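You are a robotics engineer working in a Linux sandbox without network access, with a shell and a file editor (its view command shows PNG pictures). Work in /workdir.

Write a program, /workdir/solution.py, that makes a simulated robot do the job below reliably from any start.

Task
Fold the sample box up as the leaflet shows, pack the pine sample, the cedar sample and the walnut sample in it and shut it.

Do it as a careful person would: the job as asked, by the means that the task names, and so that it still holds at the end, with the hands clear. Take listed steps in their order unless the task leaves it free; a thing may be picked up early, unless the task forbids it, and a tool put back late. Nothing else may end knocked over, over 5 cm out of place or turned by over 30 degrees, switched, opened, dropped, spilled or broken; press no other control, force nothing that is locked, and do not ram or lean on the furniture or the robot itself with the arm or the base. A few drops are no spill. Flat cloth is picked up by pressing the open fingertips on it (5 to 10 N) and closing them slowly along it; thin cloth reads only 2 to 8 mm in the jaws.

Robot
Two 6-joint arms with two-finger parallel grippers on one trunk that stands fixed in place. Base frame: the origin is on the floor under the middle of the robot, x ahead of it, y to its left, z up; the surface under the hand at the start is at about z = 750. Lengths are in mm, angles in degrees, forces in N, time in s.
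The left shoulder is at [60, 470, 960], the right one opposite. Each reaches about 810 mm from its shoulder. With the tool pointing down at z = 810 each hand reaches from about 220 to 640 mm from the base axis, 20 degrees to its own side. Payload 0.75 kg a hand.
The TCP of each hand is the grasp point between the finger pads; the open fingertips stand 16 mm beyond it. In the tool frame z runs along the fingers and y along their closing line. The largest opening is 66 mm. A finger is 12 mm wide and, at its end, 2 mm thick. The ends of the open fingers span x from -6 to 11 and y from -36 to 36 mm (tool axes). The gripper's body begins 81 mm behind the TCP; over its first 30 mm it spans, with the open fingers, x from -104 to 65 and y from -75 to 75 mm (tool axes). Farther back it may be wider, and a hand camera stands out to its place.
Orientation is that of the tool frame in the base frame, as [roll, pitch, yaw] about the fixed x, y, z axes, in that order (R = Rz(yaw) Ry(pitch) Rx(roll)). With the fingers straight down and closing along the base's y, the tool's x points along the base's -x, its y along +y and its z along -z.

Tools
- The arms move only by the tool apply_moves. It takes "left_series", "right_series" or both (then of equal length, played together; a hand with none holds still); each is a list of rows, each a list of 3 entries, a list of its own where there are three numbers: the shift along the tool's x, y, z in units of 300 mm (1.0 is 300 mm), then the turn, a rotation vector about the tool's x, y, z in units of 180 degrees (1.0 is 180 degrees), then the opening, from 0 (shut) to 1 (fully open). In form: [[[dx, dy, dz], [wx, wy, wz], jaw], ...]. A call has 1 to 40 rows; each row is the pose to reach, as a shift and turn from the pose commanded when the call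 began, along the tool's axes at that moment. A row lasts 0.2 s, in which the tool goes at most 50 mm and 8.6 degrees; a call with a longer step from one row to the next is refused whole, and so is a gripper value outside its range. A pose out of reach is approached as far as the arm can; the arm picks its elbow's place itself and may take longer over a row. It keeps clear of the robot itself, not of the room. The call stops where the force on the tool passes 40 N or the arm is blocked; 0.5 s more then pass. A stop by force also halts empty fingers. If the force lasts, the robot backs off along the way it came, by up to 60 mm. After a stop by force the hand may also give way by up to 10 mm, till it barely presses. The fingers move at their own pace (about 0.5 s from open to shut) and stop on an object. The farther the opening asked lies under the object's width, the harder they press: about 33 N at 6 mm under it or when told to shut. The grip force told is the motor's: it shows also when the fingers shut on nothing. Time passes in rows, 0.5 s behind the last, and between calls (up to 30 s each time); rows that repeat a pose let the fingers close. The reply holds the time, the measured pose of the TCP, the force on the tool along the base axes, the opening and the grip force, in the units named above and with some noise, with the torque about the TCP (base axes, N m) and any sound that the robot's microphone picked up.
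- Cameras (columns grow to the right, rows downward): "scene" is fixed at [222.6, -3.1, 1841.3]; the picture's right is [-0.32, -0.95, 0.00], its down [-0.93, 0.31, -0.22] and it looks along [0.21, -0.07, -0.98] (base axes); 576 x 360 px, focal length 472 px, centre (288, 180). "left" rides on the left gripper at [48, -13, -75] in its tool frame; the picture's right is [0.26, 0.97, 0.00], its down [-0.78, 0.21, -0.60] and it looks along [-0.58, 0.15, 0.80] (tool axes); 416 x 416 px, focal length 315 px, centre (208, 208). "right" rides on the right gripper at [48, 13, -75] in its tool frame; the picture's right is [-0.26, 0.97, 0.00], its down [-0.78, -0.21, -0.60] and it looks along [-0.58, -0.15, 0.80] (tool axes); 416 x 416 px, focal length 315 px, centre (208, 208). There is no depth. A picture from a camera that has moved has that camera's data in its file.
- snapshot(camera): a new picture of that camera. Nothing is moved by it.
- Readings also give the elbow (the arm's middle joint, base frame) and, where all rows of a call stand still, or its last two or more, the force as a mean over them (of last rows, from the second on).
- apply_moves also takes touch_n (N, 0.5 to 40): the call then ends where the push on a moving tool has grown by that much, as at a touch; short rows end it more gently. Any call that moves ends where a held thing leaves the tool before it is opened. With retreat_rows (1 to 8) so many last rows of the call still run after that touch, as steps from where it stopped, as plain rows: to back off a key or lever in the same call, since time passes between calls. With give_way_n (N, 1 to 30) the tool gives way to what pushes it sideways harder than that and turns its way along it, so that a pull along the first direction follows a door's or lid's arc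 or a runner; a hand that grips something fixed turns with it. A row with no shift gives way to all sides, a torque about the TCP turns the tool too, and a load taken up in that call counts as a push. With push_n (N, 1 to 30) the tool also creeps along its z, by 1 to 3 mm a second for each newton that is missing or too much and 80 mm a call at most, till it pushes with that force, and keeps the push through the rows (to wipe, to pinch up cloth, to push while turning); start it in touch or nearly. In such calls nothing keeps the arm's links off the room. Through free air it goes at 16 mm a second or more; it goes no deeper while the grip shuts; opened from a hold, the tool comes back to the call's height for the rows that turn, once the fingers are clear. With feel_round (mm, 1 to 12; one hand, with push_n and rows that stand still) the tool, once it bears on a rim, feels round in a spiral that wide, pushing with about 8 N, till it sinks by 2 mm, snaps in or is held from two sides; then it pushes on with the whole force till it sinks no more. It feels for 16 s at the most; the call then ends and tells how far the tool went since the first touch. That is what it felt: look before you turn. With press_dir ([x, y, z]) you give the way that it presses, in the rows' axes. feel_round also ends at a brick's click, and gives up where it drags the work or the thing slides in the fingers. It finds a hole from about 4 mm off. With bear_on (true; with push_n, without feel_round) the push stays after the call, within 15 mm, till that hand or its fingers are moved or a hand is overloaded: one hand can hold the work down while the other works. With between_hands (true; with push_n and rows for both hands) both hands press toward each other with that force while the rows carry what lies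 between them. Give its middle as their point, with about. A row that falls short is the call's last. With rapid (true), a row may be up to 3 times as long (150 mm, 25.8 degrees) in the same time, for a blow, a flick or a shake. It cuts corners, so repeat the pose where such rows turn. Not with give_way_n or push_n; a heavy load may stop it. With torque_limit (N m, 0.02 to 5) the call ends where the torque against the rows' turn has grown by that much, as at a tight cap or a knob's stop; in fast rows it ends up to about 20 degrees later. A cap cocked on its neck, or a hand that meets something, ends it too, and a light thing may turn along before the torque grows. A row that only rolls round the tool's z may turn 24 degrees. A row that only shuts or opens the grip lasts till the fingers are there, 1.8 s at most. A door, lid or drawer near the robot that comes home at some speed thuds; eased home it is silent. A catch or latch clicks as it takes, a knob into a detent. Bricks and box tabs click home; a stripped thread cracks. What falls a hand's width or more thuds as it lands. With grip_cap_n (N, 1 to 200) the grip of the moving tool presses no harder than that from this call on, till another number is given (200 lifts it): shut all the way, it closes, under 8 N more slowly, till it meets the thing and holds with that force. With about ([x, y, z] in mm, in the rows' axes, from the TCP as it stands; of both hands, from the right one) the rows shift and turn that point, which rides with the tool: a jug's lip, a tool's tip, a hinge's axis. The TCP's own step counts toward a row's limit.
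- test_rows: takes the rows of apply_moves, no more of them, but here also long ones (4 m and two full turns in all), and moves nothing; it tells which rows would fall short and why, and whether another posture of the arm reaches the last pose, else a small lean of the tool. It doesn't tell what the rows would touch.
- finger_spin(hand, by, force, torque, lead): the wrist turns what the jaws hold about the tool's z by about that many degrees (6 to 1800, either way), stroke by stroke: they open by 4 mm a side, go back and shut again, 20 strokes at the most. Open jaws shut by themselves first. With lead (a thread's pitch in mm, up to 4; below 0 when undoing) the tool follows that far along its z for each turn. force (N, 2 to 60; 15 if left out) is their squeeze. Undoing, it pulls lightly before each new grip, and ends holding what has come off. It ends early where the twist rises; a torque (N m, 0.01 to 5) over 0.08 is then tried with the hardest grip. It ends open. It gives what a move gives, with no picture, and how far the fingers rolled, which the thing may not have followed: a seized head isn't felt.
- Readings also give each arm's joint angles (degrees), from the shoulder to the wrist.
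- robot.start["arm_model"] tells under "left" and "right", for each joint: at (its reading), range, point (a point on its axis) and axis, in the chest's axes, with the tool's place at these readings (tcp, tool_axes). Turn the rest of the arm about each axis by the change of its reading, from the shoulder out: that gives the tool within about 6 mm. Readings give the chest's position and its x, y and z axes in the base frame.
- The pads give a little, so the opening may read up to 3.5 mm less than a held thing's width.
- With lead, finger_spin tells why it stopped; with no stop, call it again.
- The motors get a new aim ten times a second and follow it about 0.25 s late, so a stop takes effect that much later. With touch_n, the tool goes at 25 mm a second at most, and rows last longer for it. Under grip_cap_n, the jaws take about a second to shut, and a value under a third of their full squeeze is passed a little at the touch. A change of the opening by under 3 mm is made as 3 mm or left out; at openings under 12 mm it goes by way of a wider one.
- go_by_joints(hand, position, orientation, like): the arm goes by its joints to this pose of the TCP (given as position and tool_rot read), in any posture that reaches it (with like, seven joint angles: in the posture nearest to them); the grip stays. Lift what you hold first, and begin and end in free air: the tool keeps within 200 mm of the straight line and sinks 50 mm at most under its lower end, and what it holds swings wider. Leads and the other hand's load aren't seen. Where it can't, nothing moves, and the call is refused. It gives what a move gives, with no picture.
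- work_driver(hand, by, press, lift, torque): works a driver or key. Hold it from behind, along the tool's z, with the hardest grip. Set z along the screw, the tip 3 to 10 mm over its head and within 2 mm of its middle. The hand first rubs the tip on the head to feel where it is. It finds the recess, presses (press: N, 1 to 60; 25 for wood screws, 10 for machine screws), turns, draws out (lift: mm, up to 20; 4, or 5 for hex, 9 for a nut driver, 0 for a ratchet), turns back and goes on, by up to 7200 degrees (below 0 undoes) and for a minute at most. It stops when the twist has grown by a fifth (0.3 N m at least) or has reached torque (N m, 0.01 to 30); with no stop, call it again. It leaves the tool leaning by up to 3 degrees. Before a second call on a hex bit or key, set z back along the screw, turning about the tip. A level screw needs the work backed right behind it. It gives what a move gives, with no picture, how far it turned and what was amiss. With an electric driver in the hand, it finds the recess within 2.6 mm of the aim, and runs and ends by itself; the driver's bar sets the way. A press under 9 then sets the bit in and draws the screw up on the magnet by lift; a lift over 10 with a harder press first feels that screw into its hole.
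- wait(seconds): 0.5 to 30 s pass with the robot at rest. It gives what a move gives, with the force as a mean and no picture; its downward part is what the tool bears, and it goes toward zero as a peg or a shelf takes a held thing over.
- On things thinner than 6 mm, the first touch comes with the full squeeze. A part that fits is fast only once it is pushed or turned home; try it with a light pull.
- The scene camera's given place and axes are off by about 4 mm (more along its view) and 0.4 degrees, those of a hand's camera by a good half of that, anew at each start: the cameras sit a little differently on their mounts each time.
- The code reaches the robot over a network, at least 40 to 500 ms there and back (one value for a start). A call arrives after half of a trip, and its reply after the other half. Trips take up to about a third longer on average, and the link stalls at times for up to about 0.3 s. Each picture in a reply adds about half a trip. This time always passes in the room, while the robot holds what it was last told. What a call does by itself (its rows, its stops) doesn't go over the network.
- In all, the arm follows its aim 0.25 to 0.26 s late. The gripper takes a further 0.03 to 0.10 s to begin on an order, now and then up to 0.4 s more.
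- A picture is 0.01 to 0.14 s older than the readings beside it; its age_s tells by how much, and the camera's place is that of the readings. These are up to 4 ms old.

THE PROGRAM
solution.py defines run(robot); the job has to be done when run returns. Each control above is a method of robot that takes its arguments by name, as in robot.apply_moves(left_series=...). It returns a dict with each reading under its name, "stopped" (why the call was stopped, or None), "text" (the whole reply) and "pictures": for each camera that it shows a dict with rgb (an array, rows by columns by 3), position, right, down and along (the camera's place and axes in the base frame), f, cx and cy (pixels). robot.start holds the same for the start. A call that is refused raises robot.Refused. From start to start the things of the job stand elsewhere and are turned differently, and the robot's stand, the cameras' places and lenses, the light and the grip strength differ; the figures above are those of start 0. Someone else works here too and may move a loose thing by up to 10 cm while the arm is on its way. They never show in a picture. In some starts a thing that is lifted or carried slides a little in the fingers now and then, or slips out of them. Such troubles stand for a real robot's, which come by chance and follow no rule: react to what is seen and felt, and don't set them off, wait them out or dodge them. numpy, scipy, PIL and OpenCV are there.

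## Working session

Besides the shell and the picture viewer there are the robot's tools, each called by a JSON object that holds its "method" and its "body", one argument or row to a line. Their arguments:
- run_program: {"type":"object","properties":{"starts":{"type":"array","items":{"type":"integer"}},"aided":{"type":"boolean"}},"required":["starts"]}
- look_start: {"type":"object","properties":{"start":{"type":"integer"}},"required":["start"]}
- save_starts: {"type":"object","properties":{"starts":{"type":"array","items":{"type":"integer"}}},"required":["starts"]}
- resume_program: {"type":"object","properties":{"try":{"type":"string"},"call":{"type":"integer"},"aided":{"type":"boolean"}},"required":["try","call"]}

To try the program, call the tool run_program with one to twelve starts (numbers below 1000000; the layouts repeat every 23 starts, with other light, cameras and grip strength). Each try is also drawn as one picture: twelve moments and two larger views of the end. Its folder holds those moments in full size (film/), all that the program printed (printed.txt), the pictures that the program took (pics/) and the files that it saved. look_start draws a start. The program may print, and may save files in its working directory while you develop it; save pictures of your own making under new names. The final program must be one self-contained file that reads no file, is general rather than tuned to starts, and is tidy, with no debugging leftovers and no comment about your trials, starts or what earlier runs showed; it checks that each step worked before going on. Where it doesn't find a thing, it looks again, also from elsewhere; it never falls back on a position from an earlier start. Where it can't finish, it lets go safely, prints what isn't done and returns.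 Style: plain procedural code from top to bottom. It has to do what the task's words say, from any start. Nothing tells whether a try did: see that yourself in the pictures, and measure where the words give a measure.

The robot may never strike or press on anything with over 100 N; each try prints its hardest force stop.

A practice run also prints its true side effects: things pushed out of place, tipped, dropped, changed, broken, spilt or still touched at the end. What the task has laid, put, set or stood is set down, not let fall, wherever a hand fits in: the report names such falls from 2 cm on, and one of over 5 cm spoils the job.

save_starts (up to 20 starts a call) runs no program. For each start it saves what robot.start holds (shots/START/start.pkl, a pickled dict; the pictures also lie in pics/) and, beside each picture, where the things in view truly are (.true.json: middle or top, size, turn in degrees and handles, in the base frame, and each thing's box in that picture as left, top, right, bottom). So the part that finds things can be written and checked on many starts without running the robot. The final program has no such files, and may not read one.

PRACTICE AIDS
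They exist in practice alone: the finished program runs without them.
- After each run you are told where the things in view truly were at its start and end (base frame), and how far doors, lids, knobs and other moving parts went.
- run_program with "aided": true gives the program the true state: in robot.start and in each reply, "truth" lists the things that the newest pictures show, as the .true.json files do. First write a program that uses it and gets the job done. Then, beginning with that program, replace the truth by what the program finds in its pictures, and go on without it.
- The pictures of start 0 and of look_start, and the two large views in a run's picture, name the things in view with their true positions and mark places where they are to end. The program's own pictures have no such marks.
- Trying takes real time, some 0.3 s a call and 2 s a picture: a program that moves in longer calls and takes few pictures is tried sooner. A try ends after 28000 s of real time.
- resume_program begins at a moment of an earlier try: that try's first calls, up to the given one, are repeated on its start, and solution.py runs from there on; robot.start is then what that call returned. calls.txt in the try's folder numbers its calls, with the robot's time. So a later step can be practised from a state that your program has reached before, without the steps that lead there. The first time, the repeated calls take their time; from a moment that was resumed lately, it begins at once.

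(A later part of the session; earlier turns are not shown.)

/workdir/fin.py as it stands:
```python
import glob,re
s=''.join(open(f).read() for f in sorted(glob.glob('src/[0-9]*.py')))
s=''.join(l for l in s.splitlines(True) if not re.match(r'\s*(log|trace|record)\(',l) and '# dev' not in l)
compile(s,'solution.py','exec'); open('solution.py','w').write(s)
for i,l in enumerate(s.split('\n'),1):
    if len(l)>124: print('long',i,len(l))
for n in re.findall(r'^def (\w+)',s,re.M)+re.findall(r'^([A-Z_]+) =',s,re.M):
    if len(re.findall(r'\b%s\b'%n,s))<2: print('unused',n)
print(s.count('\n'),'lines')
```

```bash
cd /workdir && n=$(grep -n "^def on_panel" solution.py | cut -d: -f1) && m=$(grep -n "^def samples_in" solution.py | cut -d: -f1) && sed -n "$((n+401)),$((m))p" solution.py | head -c 29000
```

```text
    stiffness = np.r_[[0.1, 0.1, 0.5, 0.5, 0.5, 0.1] * len(views), [0.15] * len(panels)]
    x = np.r_[np.concatenate([view.change for view in views]), start * 0]
    for reach in reaches:
        box = apply(x)
        matches = [match_edges(view, box, reach, chosen) for view in views]
        x = least_squares(misses, x, loss='cauchy', f_scale=reach / 3, diff_step=1e-4, max_nfev=8).x
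    apply(x)
    for view, change in zip(views, x[:6 * len(views)].reshape(-1, 6)):
        view.change = change


def share_seen(views, panels=None):
    """The share of the panels' edges that is found in the pictures."""
    length, met = agreement(views, folds, panels)
    return met / (length + 30)


def adopt_place(views):
    """Moves the box's place by what the cameras' corrections have in common."""
    change = np.mean([view.change for view in views], axis=0)
    state.box = state.box - [*(box_frame()[1] @ change[:3])[:2], np.degrees(change[5] / 300)]
    for view in views:
        view.change = view.change - change * [1, 1, 0, 0, 0, 1]
        place, axes = camera_of(view)
        twist = spin(view.change[3:] / 300)
        view.camera = twist @ place + view.change[:3], twist @ axes


def spread(choices):
    """All combinations of the folds that are listed for each panel."""
    return [dict(zip(choices, angles)) for angles in itertools.product(*choices.values())]


def track_box(views, guesses, span, turns):
    """Finds the box's place and folds in the pictures. Each guess lists folds that the last step may have left."""
    changed = {panel for guess in guesses for panel in guess[0]}

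    def moved(panel):
        return panel != 'floor' and (panel in changed or moved(PANELS[panel][0]))

    steady = [panel for panel in SHAPES if not moved(panel)]
    scan_place(views, steady, span, turns, 2 if span < 40 else 4)
    for view in views:
        view.camera, view.change = camera_of(view), np.zeros(6)
    fit_box(views, steady, [], (5, 3))
    for guess in guesses:
        scan_folds(views, guess)
    loose = [panel for panel in folds if (panel in changed or abs(folds[panel]) > 5) and panel not in state.fixed]
    for panel in loose:
        scan_folds(views, spread({panel: folds[panel] + np.arange(-16, 17, 2)}))
    fit_box(views, list(SHAPES), loose, (4, 3, 2))
    adopt_place(views)
    return share_seen(views)


def view_poses(shift):
    """Aims from which both hands' cameras see the box between the fingers."""
    box = np.clip(state.box, [370, 0, -12], [420, 96, 5])
    roll = turn('y', 7 - shift / 5)
    if state.fixed:
        left = aim((-50 - shift, 300, 370), roll @ lean(-80, -8, -80), 1, box=box)
    else:
        left = aim((5 - shift, 215, 280), roll @ lean(-90, -3, -90), 1, box=box)
    return dict(left=left, right=aim((5 - shift, -200, 270), roll @ lean(90, 8, 90), 1, box=box))


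def look(*guesses):
    """Brings the box's place and folds up to date. Where it is not as expected, searches widely and looks again."""
    place, angles = state.box.copy(), dict(folds)
    for name in hands:
        unwind(name)
    for shift, needed in ((0, 0.82), (0, 0.72), (40, 0.72), (80, 0.72)):
        move(**view_poses(shift), step=40, swing=8)
        for name, hand in hands.items():
            if not hand.in_step:
                travel(name, hand.aim)
        views = [take_view(name) for name in hands]
        for view in views:
            add_edge_maps(view)
        share = track_box(views, guesses, 20, range(-6, 7))
        if share > needed:
            state.views = views
            return
        state.box = place
        folds.update(angles)
        wide = track_box(views, guesses, 130, range(-39, 40, 3))
        if wide > 0.6:
            place = state.box
        state.box = place
        folds.update(angles)
    raise Trouble('the box was not found')


# ---------------------------------------------------------------- finding and placing the blank

def aside(name):
    sign = hands[name].sign
    return room_aim([330, 400 * sign, 960], lean(0, 0, -20 * sign), 1.0)


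def place_from(view, camera):
    """Sets the box's place so that the view, which was matched from the given camera pose, agrees with the arm."""
    seen = camera_of(view)
    yaw = np.degrees(rotvec(seen[1] @ camera[1].T)[2])
    shift = box_frame()[1] @ (seen[0] - turn('z', yaw) @ camera[0])
    start = state.box + [shift[0], shift[1], yaw]
    state.box = least_squares(lambda box: line_misses(view, camera_of(view, box), view.lines), start,
                              loss='cauchy', f_scale=2).x


def find_blank():
    """Finds the flat blank anywhere before the robot, from another viewpoint if need be."""
    for name, target, heading in (('left', (440, 60), -80), ('left', (440, 140), -10), ('right', (440, -20), 10),
                                  ('right', (440, 40), 80)):
        move(**{name: view_aim(name, target, 420, lean(heading, 0, heading))}, step=40, swing=8)
        view = take_view(name)
        camera = lock_on_blank(view, 170, range(-60, 61, 3))
        if camera:
            place_from(view, camera)
            return
        move(**{name: aside(name)}, step=40, swing=8)
    raise Trouble('the flat box was not found')


def calibrate():
    """Looks at the flat blank with each hand from several postures, and so learns the arms' errors.

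    Tells whether the pictures agree with one another; the last one shows that the blank has stayed in its place.
    """
    postures = (330, -50, 5, -90), (280, 20, 35, -140), (280, 130, 12, -50), (300, -50, 5, 0), (280, -110, 35, 40)
    views = []
    for name, spot, count in (('left', 140, 5), ('right', -60, 5), ('left', 140, 1)):
        sign = hands[name].sign
        origin, axes = box_frame()
        target = np.clip((origin + axes[:, 1] * spot)[:2], [390, -200], [460, 200])
        for distance, toward, tilt, heading in postures[:count]:
            rot = lean(toward * sign, tilt, heading * sign)
            move(**{name: view_aim(name, target, distance, rot)}, step=40, swing=8)
            view = take_view(name)
            if lock_on_blank(view, 60, range(-12, 13, 2)):
                views.append(view)
        move(**{name: aside(name)}, step=40, swing=8)
    if len(views) < 9:
        return False
    solve_arms(views)
    for view in views:
        view.lines = find_lines(view, camera_of(view), 2.5)
    solve_arms(views)
    return all(share_matched(view, camera_of(view), view.lines) > 0.52 for view in views)


def slide_box(new):
    """Presses on the lid and the floor with both hands and draws the box toward a new place."""
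    floor = -60 if folds['far side'] < 20 else -30

    def spots(left, right, force=0, box=None):
        return dict(left=aim((0, 200, left), lean(-70, 0, -70), 1, push=(0, 0, -force), box=box),
                    right=aim((0, floor, right), lean(70, 25, 70), 1, push=(0, 0, -force), box=box))

    beyond = state.box + (new - state.box) / 0.8
    move(**spots(100, 100))
    move(**spots(40, 40))
    move(**spots(-2, 0, 3), step=10)
    left, right = [tip_now(hand)[2] for hand in hands.values()]
    move(**spots(left, right, 5, beyond), step=6, swing=2)
    move(**spots(100, 100, 0, beyond), step=15)
    state.box = np.array(new, float)


def place_box(place):
    """Brings the box to a place where both hands reach the parts that are folded next."""
    for slack in [(10, 12, 4)] + [(6, 6, 2.5)] * 4 + [(10, 12, 4)] * 4:
        miss = place - state.box
        if np.all(np.abs(miss) < slack):
            return
        if state.fixed:
            shift_box(place)
        else:
            slide_box(state.box + miss * min(1, 60 / np.linalg.norm(miss * [1, 1, 3])))
        look()
    raise Trouble('the box could not be slid into place')


TRAY_PLACE = np.array([416.0, 86, 0])
WING_PLACES = {1: np.array([407.0, 60, 10]), -1: np.array([410.0, 35, -14])}
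PACK_PLACE = np.array([396.0, 40, 0])
SLOTS = {'pine': 38, 'cedar': -38, 'walnut': 0}


# ---------------------------------------------------------------- folding

def raised(goal, height):
    """The same aim higher up, without its push."""
    return room_aim(goal.tip + [0, 0, height], goal.rot, goal.jaw, goal.finger, shut=goal.shut)


def pause(seconds):
    call('wait', seconds=seconds)


def hold_down(name, spot, force=14, swing=0):
    """Presses the box's floor to the table with a hand's shut fingers; swing turns the hand out of the other's way."""
    rot = lean(-90, 24, swing - 90) if name == 'left' else lean(82, 35, swing + 82)
    goal = aim((*spot, 5), rot, push=(0, 0, -6))
    move(**{name: raised(goal, 95)})
    move(**{name: [raised(goal, 10), goal]}, step=20)
    bear(name, (0, 0, -force))


def bear(name, push):
    """Makes a hand that is in touch with the box push with this force from where it is."""
    hand = hands[name]
    hand.drag[:] = 0
    adopt_aim(hand)
    move(**{name: room_aim(hand.aim.tip, hand.aim.rot, hand.aim.jaw, 0, box_frame()[1] @ push, hand.aim.shut)})


def let_off(name, height=90):
    """Takes the push off a hand and lifts it straight up from where it is."""
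    hand = hands[name]
    adopt_aim(hand)
    move(**{name: [raised(hand.aim, 1), raised(hand.aim, 12), raised(hand.aim, height)]})


def rim_aim(name, crease, outward, rot):
    """For a panel that lies flat: makes aims for the outer finger by its distance out from the crease and height."""
    axes = turn('z', outward)
    finger = 1 if rot[:, 1] @ axes[:, 0] > 0 else -1
    corner = 4.7 * abs(rot[2, 0])

    def at(out, z, push=(0, 0), jaw=1.0):
        return aim([*crease, 0] + axes @ [out, 0, z + corner], rot, jaw, finger, axes @ [push[0], 0, push[1]])

    def where():
        out, _, z = (tip_now(hands[name], finger) - [*crease, 0]) @ axes
        return np.array([out, z - corner])
    return at, where


def prise(name, at, where, length, push, lift, top):
    """Lifts a panel that lies flat by the friction on its edge, so that it stays a little off the table."""
    def on_edge(angle):
        along, across = ray(angle)
        return at(*(along * length - across * 2), -push * along + across * lift * min(1, angle / 33))

    move(**{name: at(length + 8, 85)})
    move(**{name: [at(length + 8, 10), at(length + 8, 0, (0, -4))]}, step=20)
    move(**{name: [at(length, 0, (-4, -4)), at(length, 0, (-push, -3))]}, step=4, rest=1)
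    move(**{name: [on_edge(angle) for angle in np.linspace(5, top, 9)]}, rest=15)
    move(**{name: [at(*(ray(top * 0.7)[0] * length), (-4, 0)), at(length + 3, 20), at(length + 9, 12)]}, step=8)


def fold_side(side):
    """Raises the far (1) or near (-1) side and folds it over so far that it springs back to upright."""
    line, tilt = (5, 31) if side == 1 else (-25, 12)
    crease, outward = (86.5 * side, line), 90 - 90 * side
    at, where = rim_aim('left', crease, outward, turn('y', 13 * side) @ lean(-90, tilt, -90))
    over = rim_aim('left', crease, outward, turn('y', 10 * side) @ lean(-90, 33, -90))[0]

    def behind(angle):
        along, across = ray(angle)
        place = [0, 1.5] - across * 1.5 + (along * 51 - ray(76)[0] * 10 if angle < 76 else along * 41)
        push = ray(max(150, 90 + angle))[0] * np.interp(angle, [125, 150], [3, 10])
        return (at if angle < 85 else over)(*place, push, np.interp(angle, [50, 110], [1, 0.55]))

    move(left=aim((140 * side, 130, 110), lean(-90, tilt - 5, -90), 1))
    hold_down('right', (-40 if side == 1 else 46, line), swing=20 if side == 1 else 0)
    bear('right', (5 * side, 0, -21))
    if folds[SIDES[side] + ' side'] < 14:
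        prise('left', at, where, 51, 13, 7, 38)
    else:
        move(left=[at(59, 90), at(59, 12)], step=20)
    move(left=[at(59, 0, (0, -2)), at(49, 0, (-3, -1))], step=6)
    angle = 158
    move(left=[behind(a) for a in np.linspace(16, angle, 18)])
    for _ in range(4):
        out, z = where()
        reached = np.degrees(np.arctan2(z - 1.5, out) + 1.5 / np.hypot(out, z))
        if reached > 154.5 + 1.5 * side:
            break
        angle += min(158 + 1.5 * side - reached, 8)
        move(left=behind(angle))
    pause(7)
    move(left=[over(-20, 38, jaw=0.55), over(-5, 44, jaw=0.55), over(12, 46, jaw=0.55), at(14, 90, jaw=0.55)], step=12)
    let_off('right')


def side_grip(name, side, jaw=None, z=22, roll=1):
    """A hand's aim for holding a side upright from above. At the near side it is rolled round, to leave room."""
    toward = -90 * hands[name].sign
    tilt = {('left', 1): 30, ('left', -1): 19, ('right', 1): 35, ('right', -1): 22}[name, side]
    rot = turn('y', 1 if side == 1 else -4) @ lean(toward, tilt, toward * side * roll)
    out = 25 * np.cos(np.radians(folds[SIDES[side] + ' side'])) if jaw else 2
    y = 46 if name == 'left' else -76 if folds[SIDES[side] + ' front ear'] < 30 else -46
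    return aim((side * (86.5 + out), y, z), rot, jaw or 0.045, shut=not jaw)


def take_side(name, side):
    """Takes hold of a side and presses the box down by it."""
    if side == -1:
        move(**{name: side_grip(name, side, 0.65, 150, 0)}, swing=8)
    move(**{name: side_grip(name, side, 0.65, 95)}, swing=8)
    move(**{name: side_grip(name, side, 0.65)}, step=20)
    settle(name)
    move(**{name: side_grip(name, side)}, rest=2)
    check_grip(name)
    bear(name, (0, 0, -14))


def check_grip(name):
    if not 0.7 < state.reply[name + '_width'] < 14:
        raise Trouble('the %s hand missed the card' % name)


def leave_side(name, side):
    bear(name, (0, 0, 0))
    move(**{name: side_grip(name, side, 0.5)}, rest=2)
    move(**{name: side_grip(name, side, 0.5, 95)}, step=20)


def fold_ear(side, end):
    """Holds a side upright, and pushes its back (1) or front (-1) ear in so far that it springs back to square."""
    name, holder = ('left', 'right')[::end]
    wall, ear = SIDES[side] + ' side', '%s %s ear' % (SIDES[side], ENDS[end])
    tilt = {(1, 1): 22, (-1, 1): 7, (1, -1): 32, (-1, -1): 16}[side, end]
    rot = lean(-90 * end, tilt, -90 * end)
    outer = 1 if rot[0, 1] * side > 0 else -1

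    def behind(angle, gap):
        rolled = turn('y', side * np.interp(angle, [50, 120], [14, -5])) @ rot
        place = on_panel(ear, (np.interp(angle, [45, 110], [99, 116]) * side, 127 * end, -gap), angle)
        return aim(place, rolled, np.interp(angle, [100, 135], [0.8, 0]), outer)

    take_side(holder, side)
    folds[wall] = 86
    move(**{name: raised(behind(folds[ear], 14), 70)})
    move(**{name: behind(folds[ear], 14)}, step=20)
    move(**{name: [behind(a, np.interp(a, [0, 90], [0, 5])) for a in np.linspace(folds[ear], 158, 15)]})
    pause(7)
    away = [aim(on_panel(ear, (116 * side, 127 * end, -gap), angle), rot) for angle, gap in ((110, 6), (75, 10))]
    move(**{name: [behind(140, 5), *away, raised(away[-1], 60)]}, step=15)
    leave_side(holder, side)


def astride(inside, outside, push=(0, 0)):
    """The right hand's aim with one fingertip inside the front wall and one outside, each given as (y, z)."""
    span = np.subtract(inside, outside)
    tilt = np.degrees(np.arctan2(span[1], span[0]))
    rot = turn('x', tilt) @ lean(0, np.interp(tilt, [0, 20], [13, 0]), 0)
    return aim((0, *inside), rot, min(1, np.hypot(*span) / OPENING), 1, (0, *push))


def raise_front():
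    """Takes the inner wall by its faces, and lifts the front wall by it."""
    at, where = rim_aim('right', (0, -146), -90, lean(90, 16, 0))
    hold_down('left', (0, 68))
    bear('left', (0, -4, -20))
    prise('right', at, where, 52, 10, 5, 60)

    def under(wall, bend, jaw, lift=0, shut=False):
        place = on_panel('inner wall', (0, -165, 0), {'front wall': wall, 'inner wall': bend / 2})
        push = lift * np.array([0, *ray(90 - wall)[0]])
        return aim(place, lean(90, max(15, 90 - wall - bend), 0), jaw, -1, push, shut)

    rot = lean(90, 35, 0)
    move(right=[aim((0, -210, 7), rot, 0.7, -1), aim((0, -170, 8), rot, 0.7, -1), under(0, 55, 0.7)], step=10)
    move(right=under(0, 55, 0.3))
    move(right=under(0, 55, 0.045, shut=True), rest=2)
    check_grip('right')
    move(right=[under(a, min(55, 75 - a), 0.045, 4, True) for a in range(5, 46, 5)])
    move(right=under(45, 30, 0.6, 2), rest=1)
    move(right=[under(a, 30, 1, 2) for a in (55, 65, 75)] + [under(86, 30, 1, 1), under(88, 55, 1, 1)], step=8)
    pause(5)
    move(right=[under(70, 40, 1)] + [aim((0, -135, z), lean(90, 15, 0), 1, -1) for z in (75, 125)], step=15)
    let_off('left')


def roll_front():
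    """Rolls the inner wall over the ears and draws it in against them."""
    rot = lean(90, 25, 0)
    if folds['inner wall'] < 35:
        move(right=[aim((0, y, z), rot, 1, 1) for y, z in ((-172, 125), (-172, 70))])
        move(right=[aim((0, y, z), rot, 1, 1, (0, 1, -1))
                    for y, z in ((-138, 62), (-118, 69), (-100, 74), (-86, 75), (-74, 72))], step=8)
        move(right=[aim((0, y, z), rot, 1, 1, (0, 0, -3)) for y, z in ((-67, 64), (-63, 54))], step=6)
        move(right=astride((-61, 44), (-104, 24), (0, -4)), step=6)
    else:
        move(right=[astride((-130, 150), (-175, 102)), astride((-112, 95), (-157, 47))])
        move(right=[astride((-88, 76), (-131, 26)), astride((-54, 74), (-97, 24), (2, 0)),
                    astride((-50, 58), (-96, 22), (2, -2)), astride((-57, 42), (-96, 21), (0, -3))], step=8)
    move(right=[astride((-63, 31), (-97, 20), (-1, -5)), astride((-66, 18), (-97, 18), (0, -3)),
                astride((-63, 9), (-99, 14), (0, -1))], step=5, rest=1)
    move(right=[astride((-72, 10), (-97, 13)), astride((-80, 11), (-95, 13))], step=4, rest=1)


def lock_front():
    """Rolls the front wall over, draws the tabs into their slots with a light pinch, and presses them home."""
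    def pinch(z, force=0):
        return aim((0, -88, z), lean(0, 13, 0), 0.14, 0, (0, 0, -force), True)

    hold_down('left', (0, 74), 20)
    roll_front()
    move(right=pinch(16), rest=2)
    move(right=pinch(16), rest=5, grip_cap_n=8)
    move(right=[pinch(14, 8), pinch(11, 10)], step=2, rest=2)
    let_off('left', 75)
    move(right=astride((-74, 14), (-102, 14)), rest=2, grip_cap_n=200)
    move(right=[astride((-60, 40), (-112, 34)), astride((-60, 100), (-120, 80))], step=15)
    press_home(-84, 21)


def press_home(y, force):
    """Presses on the box's top near its front: on the rolled wall, or on the lid behind it."""
    top = aim((0, y, 54), lean(0, 15, 90), push=(0, 0, -4))
    move(right=[raised(top, 60), raised(top, 12)], swing=8)
    settle('right')
    move(right=top, step=4)
    bear('right', (0, 0, -force))
    pause(7)
    let_off('right', 50)


def front_grip(tip=0, jaw=None, box=None, height=0, press=10):
    """The right hand's aim for holding the front wall, with the box tipped forward about that wall's foot."""
    tipped, foot = turn('x', tip), np.array([0, -93, 0])
    return aim(foot + tipped @ [0, 5, 20 + height], tipped @ turn('x', height / 8) @ lean(0, 12, 0), jaw or 0.12, 0,
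               (0, 0, 0 if jaw else -press), not jaw, box)


def take_front():
    """Takes hold of the front wall with the right hand."""
    move(right=front_grip(jaw=0.5, height=50))
    move(right=front_grip(jaw=0.5), step=20)
    settle('right')
    move(right=front_grip(), rest=2)
    check_grip('right')


def leave_front():
    move(right=front_grip(press=0))
    move(right=front_grip(jaw=0.5), rest=2)
    move(right=front_grip(jaw=0.5, height=50))


def raise_lid():
    """Tips the box forward, gets a finger under the lid and pushes it up with the back wall."""
    rot = lean(-90, 45, -90)

    def behind(angle, radius=245):
        return aim((0, *([91.5, 4] + ray(angle)[0] * radius)), rot)

    def over(angle):
        return aim(on_panel('lid', (0, 295, -2), {'back wall': 90, 'lid': angle}), rot)

    take_front()
    move(left=[aim((0, 375, 60), rot), aim((0, 375, 7), rot)])
    move(right=[front_grip(a) for a in (4, 8)], rest=2)
    move(left=[behind(1), behind(8)], step=12)
    move(left=[behind(a) for a in (14, 20)], right=[front_grip(4), front_grip()])
    move(left=[behind(a) for a in range(28, 85, 8)] + [over(a) for a in range(5, 41, 5)])
    pause(5)
    move(left=[over(a) for a in (30, 20, 10)] + [behind(a) for a in range(84, 45, -8)] + [behind(45, 300)])
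    move(left=behind(60, 380))
    leave_front()


def wing_grip(side, angle, rise, slant, jaw=None, back=0):
    """The left hand's aim for holding the far (1) or near (-1) wing by its faces, from the lid's free end."""
    wing = 'far wing' if side == 1 else 'near wing'
    angles = {**folds, wing: angle, 'back wall': folds['back wall'] + rise}
    z = -np.array([side * np.sin(np.radians(slant)), np.cos(np.radians(slant)), 0])
    x = np.cross(z, [0, 0, 1])
    rot = panel_frame(wing, angles)[1] @ np.array([x, np.cross(z, x), z]).T
    return aim(on_panel(wing, [side * 116.6, 272 + back, 1.5], angles), rot, jaw or 0.045, shut=not jaw)


def fold_wing(side):
    """Takes a wing by its faces and twists it in so far that it springs back to square."""
    rise = (58 if side == 1 else 50) - folds['back wall'] - folds['lid']
    now = folds[SIDES[side] + ' wing']

    def grip(angle, jaw=None, back=0):
        return wing_grip(side, angle, rise * (angle - now) / (150 - now), 30 if side == 1 else 27, jaw, back)

    take_front()
    move(left=[raised(grip(max(45, now), 0.6, 130), 30), grip(max(45, now), 0.6, 110), grip(now, 0.6, 50)])
    move(left=grip(now, 0.6), step=15)
    settle('left')
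    move(left=grip(now), rest=2)
    check_grip('left')
    move(left=[grip(a) for a in np.linspace(now, 155, 20)[1:]])
    pause(6)
    move(left=[grip(135), grip(110)])
    move(left=grip(100, 0.5), rest=2)
    move(left=grip(95, 0.5, 50), step=15)
    move(left=grip(70, 0.5, 130))
    leave_front()


def fold_flap():
    """Takes the flap by its faces and folds it to square; it is to stay springy, since that holds the lid shut."""
    def grip(angle, low, jaw=None, back=0):
        wall, lid = folds['back wall'] * (1 - low) + 8 * low, folds['lid'] * (1 - low) + 6 * low
        return aim(on_panel('flap', (0, 330 + back, 1.5), {'back wall': wall, 'lid': lid, 'flap': angle}),
                   lean(-90, 90 - wall - lid - angle, 0), jaw or 0.045, 0, shut=not jaw)

    now = max(0, folds['flap'])
    take_front()
    move(left=[raised(grip(max(20, now), 0, 0.7, 90), 30), grip(max(10, now), 0, 0.7, 80), grip(now, 0, 0.7, 45)])
    move(left=grip(now, 0, 0.7), step=15)
    move(left=grip(now, 0), rest=2)
    check_grip('left')
    move(left=[grip(now + (108 - now) * share, share) for share in np.linspace(0, 1, 10)])
    pause(6)
    move(left=[grip(a, (108 - a) / -48 + 1) for a in (92, 76, 60)])
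    move(left=grip(60, 0, 0.7), rest=2)
    move(left=grip(60, 0, 0.7, 70))
    leave_front()
    press_home(-84, 21)


def shift_box(new):
    """Takes the box by its front wall and draws it to a new place."""
    take_front()
    move(right=[front_grip(press=1), front_grip(box=new, press=1)], step=12, swing=3)
    move(right=front_grip(box=new))
    state.box = np.array(new, float)
    leave_front()


# ---------------------------------------------------------------- pictures of the samples

def samples_in(view, height, frame=None):
```

```bash
cd /workdir && python3 fin.py && cp -r src bak/src092 && cp solution.py bak/solution092.py && awk 'length>120' solution.py | wc -l; grep -n "log(\|record(\|trace(\|# dev" solution.py
```

```text
unused run
1662 lines
0
400:    light = np.log(smooth.sum(2))
407:        red=np.log(smooth[..., 0] / smooth[..., 2]), clear=(light > np.percentile(light, 75) - 0.75).astype(float))
1301:    top = np.log(cv2.remap(np.float32(view.rgb), np.float32(pixels), None, cv2.INTER_LINEAR) + 1)
```

{"method": "run_program", "body": {
  "starts": [507,508,509,510,511,512,513,514,515,516,517,518]
}}

```text
start 507: the program ran to its end; ended at 887 s after 424 calls; force stops 0; side effects: none; picture: runs/092_start507/film.png
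truly, at the start (base frame, mm): sample box middle [441.0, 37.0, 751.0], turned -10.0 degrees; pine sample middle [374.0, -253.0, 763.0], turned -72.0 degrees; sample box inside top [442.0, 39.0, 753.0], turned -10.0 degrees; cedar sample middle [467.0, -335.0, 763.0], turned -108.0 degrees; walnut sample middle [547.0, -300.0, 763.0], turned -84.0 degrees; sample box left side middle [331.0, 56.0, 751.0], turned to 0.0 degrees (shut 90.0, open 0.0); sample box left front ear middle [311.0, -60.0, 751.0], turned to -0.0 degrees (shut 90.0, open 0.0); sample box front wall middle [421.0, -79.0, 751.0], turned to -0.0 degrees (shut 90.0, open 0.0); sample box left back ear middle [351.0, 171.0, 751.0], turned to 0.0 degrees (shut 90.0, open 0.0); sample box wall top middle [416.0, -107.0, 751.0], turned to -0.0 degrees (shut 90.0, open 0.0); sample box back wall middle [462.0, 153.0, 751.0], turned to -0.0 degrees (shut 90.0, open 0.0); sample box inner wall middle [411.0, -135.0, 751.0], turned to 0.0 degrees (shut 90.0, open 0.0); sample box right side middle [552.0, 18.0, 751.0], turned to 0.0 degrees (shut 90.0, open 0.0); sample box right front ear middle [532.0, -98.0, 751.0], turned to -0.0 degrees (shut 90.0, open 0.0); sample box right back ear middle [572.0, 133.0, 751.0], turned to 0.0 degrees (shut 90.0, open 0.0); sample box left lid wing middle [381.0, 284.0, 751.0], turned to 0.0 degrees (shut 90.0, open 0.0)
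truly, at the end (base frame, mm): sample box wall top middle [400.0, -43.0, 803.0], turned to 89.8 degrees (shut 90.0, open 0.0); sample box front wall middle [400.0, -46.0, 777.0], turned to 89.5 degrees (shut 90.0, open 0.0); sample box lid flap middle [400.0, -35.0, 780.0], turned to 85.4 degrees (shut 90.0, open 0.0); sample box inner wall middle [400.0, -39.0, 777.0], turned to 90.6 degrees (shut 90.0, open 0.0); sample box lid middle [399.0, 53.0, 802.0], turned to 93.0 degrees (shut 90.0, open 0.0); sample box right side middle [485.0, 47.0, 777.0], turned to 90.0 degrees (shut 90.0, open 0.0); sample box left lid wing middle [316.0, 49.0, 782.0], turned to 88.0 degrees (shut 90.0, open 0.0); sample box left side middle [312.0, 45.0, 777.0], turned to 89.9 degrees (shut 90.0, open 0.0); sample box back wall middle [398.0, 138.0, 777.0], turned to 87.5 degrees (shut 90.0, open 0.0); leaflet middle [734.0, -6.0, 883.0], turned -88.0 degrees
truly, parts that move: sample box left side turns from 90 (shut) to 0 (open) degrees: 0 at the start, 0 to 160.9 on the way, 89.9 at the end; sample box left front ear turns from 90 (shut) to 0 (open) degrees: -0 at the start, -78.3 to 153.9 on the way, 89.6 at the end; sample box front wall turns from 90 (shut) to 0 (open) degrees: -0 at the start, -0.1 to 90.8 on the way, 89.5 at the end; sample box left back ear turns from 90 (shut) to 0 (open) degrees: 0 at the start, -78.3 to 156.6 on the way, 89.5 at the end; sample box wall top turns from 90 (shut) to 0 (open) degrees: -0 at the start, -0 to 96.5 on the way, 89.8 at the end; sample box back wall turns from 90 (shut) to 0 (open) degrees: -0 at the start, -0.2 to 90.6 on the way, 87.5 at the end; sample box inner wall turns from 90 (shut) to 0 (open) degrees: 0 at the start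, 0 to 111.1 on the way, 90.6 at the end; sample box right side turns from 90 (shut) to 0 (open) degrees: 0 at the start, 0 to 161.2 on the way, 90 at the end
The box is folded, packed and shut.

start 508: the program ran to its end; ended at 925 s after 430 calls; force stops 0; side effects: none; picture: runs/092_start508/film.png
truly, at the start (base frame, mm): sample box middle [467.0, 12.0, 751.0], turned 13.0 degrees; pine sample middle [369.0, -282.0, 763.0], turned -70.0 degrees; sample box inside top [466.0, 13.0, 753.0], turned 13.0 degrees; cedar sample middle [476.0, -330.0, 763.0], turned -95.0 degrees; walnut sample middle [563.0, -276.0, 763.0], turned -79.0 degrees; sample box left back ear middle [331.0, 100.0, 751.0], turned to 0.0 degrees (shut 90.0, open 0.0); sample box left side middle [357.0, -14.0, 751.0], turned to 0.0 degrees (shut 90.0, open 0.0); sample box back wall middle [440.0, 126.0, 751.0], turned to -0.0 degrees (shut 90.0, open 0.0); sample box left lid wing middle [314.0, 215.0, 751.0], turned to 0.0 degrees (shut 90.0, open 0.0); sample box left front ear middle [384.0, -128.0, 751.0], turned to -0.0 degrees (shut 90.0, open 0.0); sample box lid middle [414.0, 235.0, 751.0], turned to 0.0 degrees (shut 90.0, open 0.0); sample box front wall middle [493.0, -103.0, 751.0], turned to -0.0 degrees (shut 90.0, open 0.0); sample box right back ear middle [549.0, 151.0, 751.0], turned to 0.0 degrees (shut 90.0, open 0.0); sample box right side middle [576.0, 37.0, 751.0], turned to 0.0 degrees (shut 90.0, open 0.0); sample box wall top middle [500.0, -131.0, 751.0], turned to -0.0 degrees (shut 90.0, open 0.0); sample box inner wall middle [506.0, -158.0, 751.0], turned to 0.0 degrees (shut 90.0, open 0.0)
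truly, at the end (base frame, mm): sample box wall top middle [404.0, -42.0, 803.0], turned to 87.7 degrees (shut 90.0, open 0.0); sample box lid flap middle [404.0, -34.0, 785.0], turned to 86.8 degrees (shut 90.0, open 0.0); sample box front wall middle [404.0, -45.0, 777.0], turned to 89.5 degrees (shut 90.0, open 0.0); sample box inner wall middle [404.0, -39.0, 778.0], turned to 92.8 degrees (shut 90.0, open 0.0); sample box lid middle [403.0, 54.0, 804.0], turned to 91.5 degrees (shut 90.0, open 0.0); sample box left lid wing middle [321.0, 50.0, 784.0], turned to 88.7 degrees (shut 90.0, open 0.0); sample box right side middle [490.0, 47.0, 777.0], turned to 89.9 degrees (shut 90.0, open 0.0); sample box left side middle [317.0, 46.0, 777.0], turned to 90.0 degrees (shut 90.0, open 0.0); sample box back wall middle [403.0, 139.0, 777.0], turned to 87.4 degrees (shut 90.0, open 0.0); leaflet middle [755.0, 35.0, 883.0], turned -94.0 degrees
truly, parts that move: sample box left back ear turns from 90 (shut) to 0 (open) degrees: 0 at the start, -78.1 to 155.4 on the way, 89.4 at the end; sample box left side turns from 90 (shut) to 0 (open) degrees: 0 at the start, 0 to 160.8 on the way, 90 at the end; sample box back wall turns from 90 (shut) to 0 (open) degrees: -0 at the start, -0.2 to 90.6 on the way, 87.4 at the end; sample box left lid wing turns from 90 (shut) to 0 (open) degrees: 0 at the start, -0.1 to 151.6 on the way, 88.7 at the end; sample box left front ear turns from 90 (shut) to 0 (open) degrees: -0 at the start, -78.1 to 148.3 on the way, 89.6 at the end; sample box lid turns from 90 (shut) to 0 (open) degrees: 0 at the start, -1.1 to 91.6 on the way, 91.5 at the end; sample box front wall turns from 90 (shut) to 0 (open) degrees: -0 at the start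, -0.1 to 90.7 on the way, 89.5 at the end; sample box right back ear turns from 90 (shut) to 0 (open) degrees: 0 at the start, -78.6 to 158.9 on the way, 89.4 at the end
The box is folded, packed and shut.

start 509: the program ran to its end; ended at 919 s after 417 calls; force stops 0; side effects: none; picture: runs/092_start509/film.png
truly, at the start (base frame, mm): sample box middle [401.0, 5.0, 751.0], turned -13.0 degrees; pine sample middle [365.0, -332.0, 763.0], turned -92.0 degrees; sample box inside top [402.0, 7.0, 753.0], turned -13.0 degrees; cedar sample middle [447.0, -291.0, 763.0], turned -92.0 degrees; walnut sample middle [576.0, -228.0, 763.0], turned -76.0 degrees; sample box left side middle [292.0, 29.0, 751.0], turned to 0.0 degrees (shut 90.0, open 0.0); sample box left back ear middle [318.0, 143.0, 751.0], turned to 0.0 degrees (shut 90.0, open 0.0); sample box left front ear middle [266.0, -85.0, 751.0], turned to -0.0 degrees (shut 90.0, open 0.0); sample box back wall middle [427.0, 119.0, 751.0], turned to -0.0 degrees (shut 90.0, open 0.0); sample box front wall middle [376.0, -110.0, 751.0], turned to -0.0 degrees (shut 90.0, open 0.0); sample box inner wall middle [363.0, -165.0, 751.0], turned to 0.0 degrees (shut 90.0, open 0.0); sample box wall top middle [369.0, -138.0, 751.0], turned to -0.0 degrees (shut 90.0, open 0.0); sample box left lid wing middle [353.0, 254.0, 751.0], turned to 0.0 degrees (shut 90.0, open 0.0); sample box right side middle [511.0, -20.0, 751.0], turned to 0.0 degrees (shut 90.0, open 0.0); sample box lid middle [452.0, 229.0, 751.0], turned to 0.0 degrees (shut 90.0, open 0.0); sample box right back ear middle [536.0, 94.0, 751.0], turned to 0.0 degrees (shut 90.0, open 0.0)
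truly, at the end (base frame, mm): sample box wall top middle [395.0, -42.0, 803.0], turned to 89.4 degrees (shut 90.0, open 0.0); sample box front wall middle [395.0, -46.0, 777.0], turned to 89.5 degrees (shut 90.0, open 0.0); sample box inner wall middle [395.0, -39.0, 777.0], turned to 91.1 degrees (shut 90.0, open 0.0); sample box lid flap middle [395.0, -35.0, 779.0], turned to 85.1 degrees (shut 90.0, open 0.0); sample box lid middle [395.0, 53.0, 801.0], turned to 93.2 degrees (shut 90.0, open 0.0); sample box right lid wing middle [477.0, 51.0, 781.0], turned to 88.1 degrees (shut 90.0, open 0.0); sample box right side middle [481.0, 47.0, 777.0], turned to 90.0 degrees (shut 90.0, open 0.0); sample box left lid wing middle [312.0, 49.0, 781.0], turned to 88.0 degrees (shut 90.0, open 0.0); sample box left side middle [308.0, 45.0, 777.0], turned to 89.9 degrees (shut 90.0, open 0.0); sample box back wall middle [394.0, 139.0, 777.0], turned to 87.5 degrees (shut 90.0, open 0.0)
truly, parts that move: sample box left side turns from 90 (shut) to 0 (open) degrees: 0 at the start, 0 to 161.3 on the way, 89.9 at the end; sample box left back ear turns from 90 (shut) to 0 (open) degrees: 0 at the start, -78.8 to 158.2 on the way, 89.5 at the end; sample box left front ear turns from 90 (shut) to 0 (open) degrees: -0 at the start, -78.9 to 147 on the way, 89.6 at the end; sample box back wall turns from 90 (shut) to 0 (open) degrees: -0 at the start, -0.8 to 90.6 on the way, 87.5 at the end; sample box front wall turns from 90 (shut) to 0 (open) degrees: -0 at the start, -0.1 to 90.8 on the way, 89.5 at the end; sample box inner wall turns from 90 (shut) to 0 (open) degrees: 0 at the start, 0 to 112.2 on the way, 91.1 at the end; sample box wall top turns from 90 (shut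) to 0 (open) degrees: -0 at the start, -0 to 96.5 on the way, 89.4 at the end; sample box left lid wing turns from 90 (shut) to 0 (open) degrees: 0 at the start, -0.3 to 149.3 on the way, 88 at the end
The box is folded, packed and shut.

start 510: the program ran to its end; ended at 858 s after 413 calls; force stops 0; side effects: cedar sample was let fall 4 cm into its place; walnut sample was let fall 4 cm into its place; picture: runs/092_start510/film.png
truly, at the start (base frame, mm): sample box middle [420.0, -1.0, 751.0], turned 13.0 degrees; pine sample middle [338.0, -283.0, 763.0], turned -108.0 degrees; sample box inside top [419.0, 1.0, 753.0], turned 13.0 degrees; cedar sample middle [428.0, -296.0, 763.0], turned -67.0 degrees; walnut sample middle [570.0, -284.0, 763.0], turned -88.0 degrees; sample box left back ear middle [285.0, 89.0, 751.0], turned to 0.0 degrees (shut 90.0, open 0.0); sample box back wall middle [394.0, 114.0, 751.0], turned to -0.0 degrees (shut 90.0, open 0.0); sample box left side middle [310.0, -25.0, 751.0], turned to 0.0 degrees (shut 90.0, open 0.0); sample box right back ear middle [504.0, 137.0, 751.0], turned to 0.0 degrees (shut 90.0, open 0.0); sample box lid middle [370.0, 223.0, 751.0], turned to 0.0 degrees (shut 90.0, open 0.0); sample box right side middle [529.0, 24.0, 751.0], turned to 0.0 degrees (shut 90.0, open 0.0); sample box left lid wing middle [270.0, 204.0, 751.0], turned to 0.0 degrees (shut 90.0, open 0.0); sample box front wall middle [445.0, -115.0, 751.0], turned to -0.0 degrees (shut 90.0, open 0.0); sample box left front ear middle [336.0, -140.0, 751.0], turned to -0.0 degrees (shut 90.0, open 0.0); sample box wall top middle [451.0, -144.0, 751.0], turned to -0.0 degrees (shut 90.0, open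 0.0); sample box inner wall middle [458.0, -171.0, 751.0], turned to 0.0 degrees (shut 90.0, open 0.0)
truly, at the end (base frame, mm): sample box wall top middle [401.0, -49.0, 803.0], turned to 88.5 degrees (shut 90.0, open 0.0); sample box front wall middle [401.0, -52.0, 777.0], turned to 89.5 degrees (shut 90.0, open 0.0); sample box lid flap middle [401.0, -41.0, 781.0], turned to 85.7 degrees (shut 90.0, open 0.0); sample box inner wall middle [401.0, -45.0, 778.0], turned to 92.0 degrees (shut 90.0, open 0.0); sample box lid middle [401.0, 47.0, 802.0], turned to 92.7 degrees (shut 90.0, open 0.0); sample box right lid wing middle [483.0, 44.0, 782.0], turned to 88.6 degrees (shut 90.0, open 0.0); sample box right side middle [487.0, 40.0, 777.0], turned to 89.9 degrees (shut 90.0, open 0.0); sample box left lid wing middle [318.0, 43.0, 782.0], turned to 88.3 degrees (shut 90.0, open 0.0); sample box left side middle [314.0, 40.0, 777.0], turned to 89.9 degrees (shut 90.0, open 0.0); sample box back wall middle [400.0, 133.0, 777.0], turned to 87.5 degrees (shut 90.0, open 0.0); leaflet middle [771.0, 5.0, 883.0], turned -88.0 degrees
truly, parts that move: sample box left back ear turns from 90 (shut) to 0 (open) degrees: 0 at the start, -78.3 to 161.8 on the way, 89.5 at the end; sample box back wall turns from 90 (shut) to 0 (open) degrees: -0 at the start, -0.2 to 90.6 on the way, 87.5 at the end; sample box left side turns from 90 (shut) to 0 (open) degrees: 0 at the start, 0 to 160.8 on the way, 89.9 at the end; sample box right back ear turns from 90 (shut) to 0 (open) degrees: 0 at the start, -77.5 to 155 on the way, 89.5 at the end; sample box lid turns from 90 (shut) to 0 (open) degrees: 0 at the start, -1.1 to 92.7 on the way, 92.7 at the end; sample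 box right side turns from 90 (shut) to 0 (open) degrees: 0 at the start, 0 to 160.6 on the way, 89.9 at the end; sample box left lid wing turns from 90 (shut) to 0 (open) degrees: 0 at the start, -0.4 to 151 on the way, 88.3 at the end; sample box front wall turns from 90 (shut) to 0 (open) degrees: -0 at the start, -0.1 to 90.7 on the way, 89.5 at the end
packing the cedar sample: the cedar sample is not where it should be
packing the walnut sample: the walnut sample is not where it should be
The box is folded, packed and shut.

start 511: the program ran to its end; ended at 839 s after 432 calls; force stops 0; side effects: none; picture: runs/092_start511/film.png
truly, at the start (base frame, mm): sample box middle [420.0, 15.0, 751.0], turned 7.0 degrees; pine sample middle [358.0, -317.0, 763.0], turned -94.0 degrees; sample box inside top [419.0, 16.0, 753.0], turned 7.0 degrees; cedar sample middle [462.0, -292.0, 763.0], turned -87.0 degrees; walnut sample middle [594.0, -193.0, 763.0], turned -91.0 degrees; sample box left side middle [308.0, 2.0, 751.0], turned to 0.0 degrees (shut 90.0, open 0.0); sample box left back ear middle [295.0, 118.0, 751.0], turned to 0.0 degrees (shut 90.0, open 0.0); sample box back wall middle [406.0, 131.0, 751.0], turned to -0.0 degrees (shut 90.0, open 0.0); sample box left front ear middle [322.0, -115.0, 751.0], turned to -0.0 degrees (shut 90.0, open 0.0); sample box front wall middle [433.0, -102.0, 751.0], turned to -0.0 degrees (shut 90.0, open 0.0); sample box right side middle [531.0, 28.0, 751.0], turned to 0.0 degrees (shut 90.0, open 0.0); sample box right back ear middle [517.0, 144.0, 751.0], turned to 0.0 degrees (shut 90.0, open 0.0); sample box left lid wing middle [291.0, 234.0, 751.0], turned to 0.0 degrees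 (shut 90.0, open 0.0); sample box lid middle [393.0, 242.0, 751.0], turned to 0.0 degrees (shut 90.0, open 0.0); sample box wall top middle [436.0, -131.0, 751.0], turned to -0.0 degrees (shut 90.0, open 0.0); sample box inner wall middle [440.0, -159.0, 751.0], turned to 0.0 degrees (shut 90.0, open 0.0)
truly, at the end (base frame, mm): sample box wall top middle [398.0, -47.0, 803.0], turned to 89.0 degrees (shut 90.0, open 0.0); sample box front wall middle [398.0, -51.0, 777.0], turned to 89.5 degrees (shut 90.0, open 0.0); sample box lid flap middle [398.0, -39.0, 782.0], turned to 85.9 degrees (shut 90.0, open 0.0); sample box inner wall middle [398.0, -44.0, 777.0], turned to 91.5 degrees (shut 90.0, open 0.0); sample box lid middle [399.0, 48.0, 803.0], turned to 92.4 degrees (shut 90.0, open 0.0); sample box left lid wing middle [316.0, 45.0, 783.0], turned to 88.0 degrees (shut 90.0, open 0.0); sample box right side middle [485.0, 41.0, 777.0], turned to 90.3 degrees (shut 90.0, open 0.0); sample box left side middle [312.0, 42.0, 777.0], turned to 89.9 degrees (shut 90.0, open 0.0); sample box back wall middle [399.0, 134.0, 777.0], turned to 87.5 degrees (shut 90.0, open 0.0)
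truly, parts that move: sample box left side turns from 90 (shut) to 0 (open) degrees: 0 at the start, 0 to 161.2 on the way, 89.9 at the end; sample box left back ear turns from 90 (shut) to 0 (open) degrees: 0 at the start, -78.9 to 161 on the way, 89.5 at the end; sample box back wall turns from 90 (shut) to 0 (open) degrees: -0 at the start, -0.5 to 90.6 on the way, 87.5 at the end; sample box left front ear turns from 90 (shut) to 0 (open) degrees: -0 at the start, -78.9 to 147.1 on the way, 89.6 at the end; sample box front wall turns from 90 (shut) to 0 (open) degrees: -0 at the start, -0.1 to 90.8 on the way, 89.5 at the end; sample box right side turns from 90 (shut) to 0 (open) degrees: 0 at the start, 0 to 161.3 on the way, 90.3 at the end; sample box right back ear turns from 90 (shut) to 0 (open) degrees: 0 at the start, -78.9 to 156.9 on the way, 89.5 at the end; sample box left lid wing turns from 90 (shut) to 0 (open) degrees: 0 at the start, 0 to 150.9 on the way, 88 at the end
The box is folded, packed and shut.

start 512: the program ran to its end; ended at 898 s after 460 calls; force stops 0; side effects: none; picture: runs/092_start512/film.png
truly, at the start (base frame, mm): sample box middle [488.0, -5.0, 751.0], turned 12.0 degrees; pine sample middle [309.0, -184.0, 763.0], turned -80.0 degrees; sample box inside top [488.0, -3.0, 753.0], turned 12.0 degrees; cedar sample middle [484.0, -326.0, 763.0], turned -90.0 degrees; walnut sample middle [587.0, -314.0, 763.0], turned -108.0 degrees; sample box left back ear middle [354.0, 86.0, 751.0], turned to 0.0 degrees (shut 90.0, open 0.0); sample box left side middle [378.0, -28.0, 751.0], turned to 0.0 degrees (shut 90.0, open 0.0); sample box left lid wing middle [340.0, 202.0, 751.0],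 turned to 0.0 degrees (shut 90.0, open 0.0); sample box left front ear middle [403.0, -143.0, 751.0], turned to -0.0 degrees (shut 90.0, open 0.0); sample box inner wall middle [524.0, -176.0, 751.0], turned to 0.0 degrees (shut 90.0, open 0.0); sample box back wall middle [464.0, 110.0, 751.0], turned to -0.0 degrees (shut 90.0, open 0.0); sample box wall top middle [518.0, -148.0, 751.0], turned to -0.0 degrees (shut 90.0, open 0.0); sample box front wall middle [512.0, -120.0, 751.0], turned to -0.0 degrees (shut 90.0, open 0.0); sample box lid middle [441.0, 219.0, 751.0], turned to 0.0 degrees (shut 90.0, open 0.0); sample box lid flap middle [418.0, 324.0, 751.0], turned to 0.0 degrees (shut 90.0, open 0.0); sample box right back ear middle [573.0, 132.0, 751.0], turned to 0.0 degrees (shut 90.0, open 0.0)
truly, at the end (base frame, mm): sample box wall top middle [397.0, -42.0, 803.0], turned to 87.7 degrees (shut 90.0, open 0.0); sample box lid flap middle [397.0, -34.0, 783.0], turned to 86.5 degrees (shut 90.0, open 0.0); sample box front wall middle [397.0, -45.0, 777.0], turned to 89.5 degrees (shut 90.0, open 0.0); sample box inner wall middle [397.0, -39.0, 778.0], turned to 92.8 degrees (shut 90.0, open 0.0); sample box lid middle [397.0, 54.0, 803.0], turned to 91.9 degrees (shut 90.0, open 0.0); sample box left lid wing middle [315.0, 51.0, 784.0], turned to 88.0 degrees (shut 90.0, open 0.0); sample box right side middle [484.0, 46.0, 777.0], turned to 89.9 degrees (shut 90.0, open 0.0); sample box left side middle [311.0, 47.0, 777.0], turned to 89.8 degrees (shut 90.0, open 0.0); sample box back wall middle [398.0, 139.0, 777.0], turned to 87.4 degrees (shut 90.0, open 0.0); leaflet middle [746.0, 11.0, 883.0], turned -83.0 degrees
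truly, parts that move: sample box left back ear turns from 90 (shut) to 0 (open) degrees: 0 at the start, -78.8 to 158.3 on the way, 89.4 at the end; sample box left side turns from 90 (shut) to 0 (open) degrees: 0 at the start, 0 to 161.4 on the way, 89.8 at the end; sample box left lid wing turns from 90 (shut) to 0 (open) degrees: 0 at the start, 0 to 149.8 on the way, 88 at the end; sample box left front ear turns from 90 (shut) to 0 (open) degrees: -0 at the start, -78.9 to 149.6 on the way, 89.6 at the end; sample box inner wall turns from 90 (shut) to 0 (open) degrees: 0 at the start, 0 to 112.8 on the way, 92.8 at the end; sample box back wall turns from 90 (shut) to 0 (open) degrees: -0 at the start, -0.5 to 90.6 on the way, 87.4 at the end; sample box wall top turns from 90 (shut) to 0 (open) degrees: -0 at the start, -0 to 92.7 on the way, 87.7 at the end; sample box front wall turns from 90 (shut) to 0 (open) degrees: -0 at the start, -0.1 to 90.7 on the way, 89.5 at the end
The box is folded, packed and shut.

start 513: the program ran to its end; ended at 755 s after 343 calls; force stops 0; side effects: none; picture: runs/092_start513/film.png
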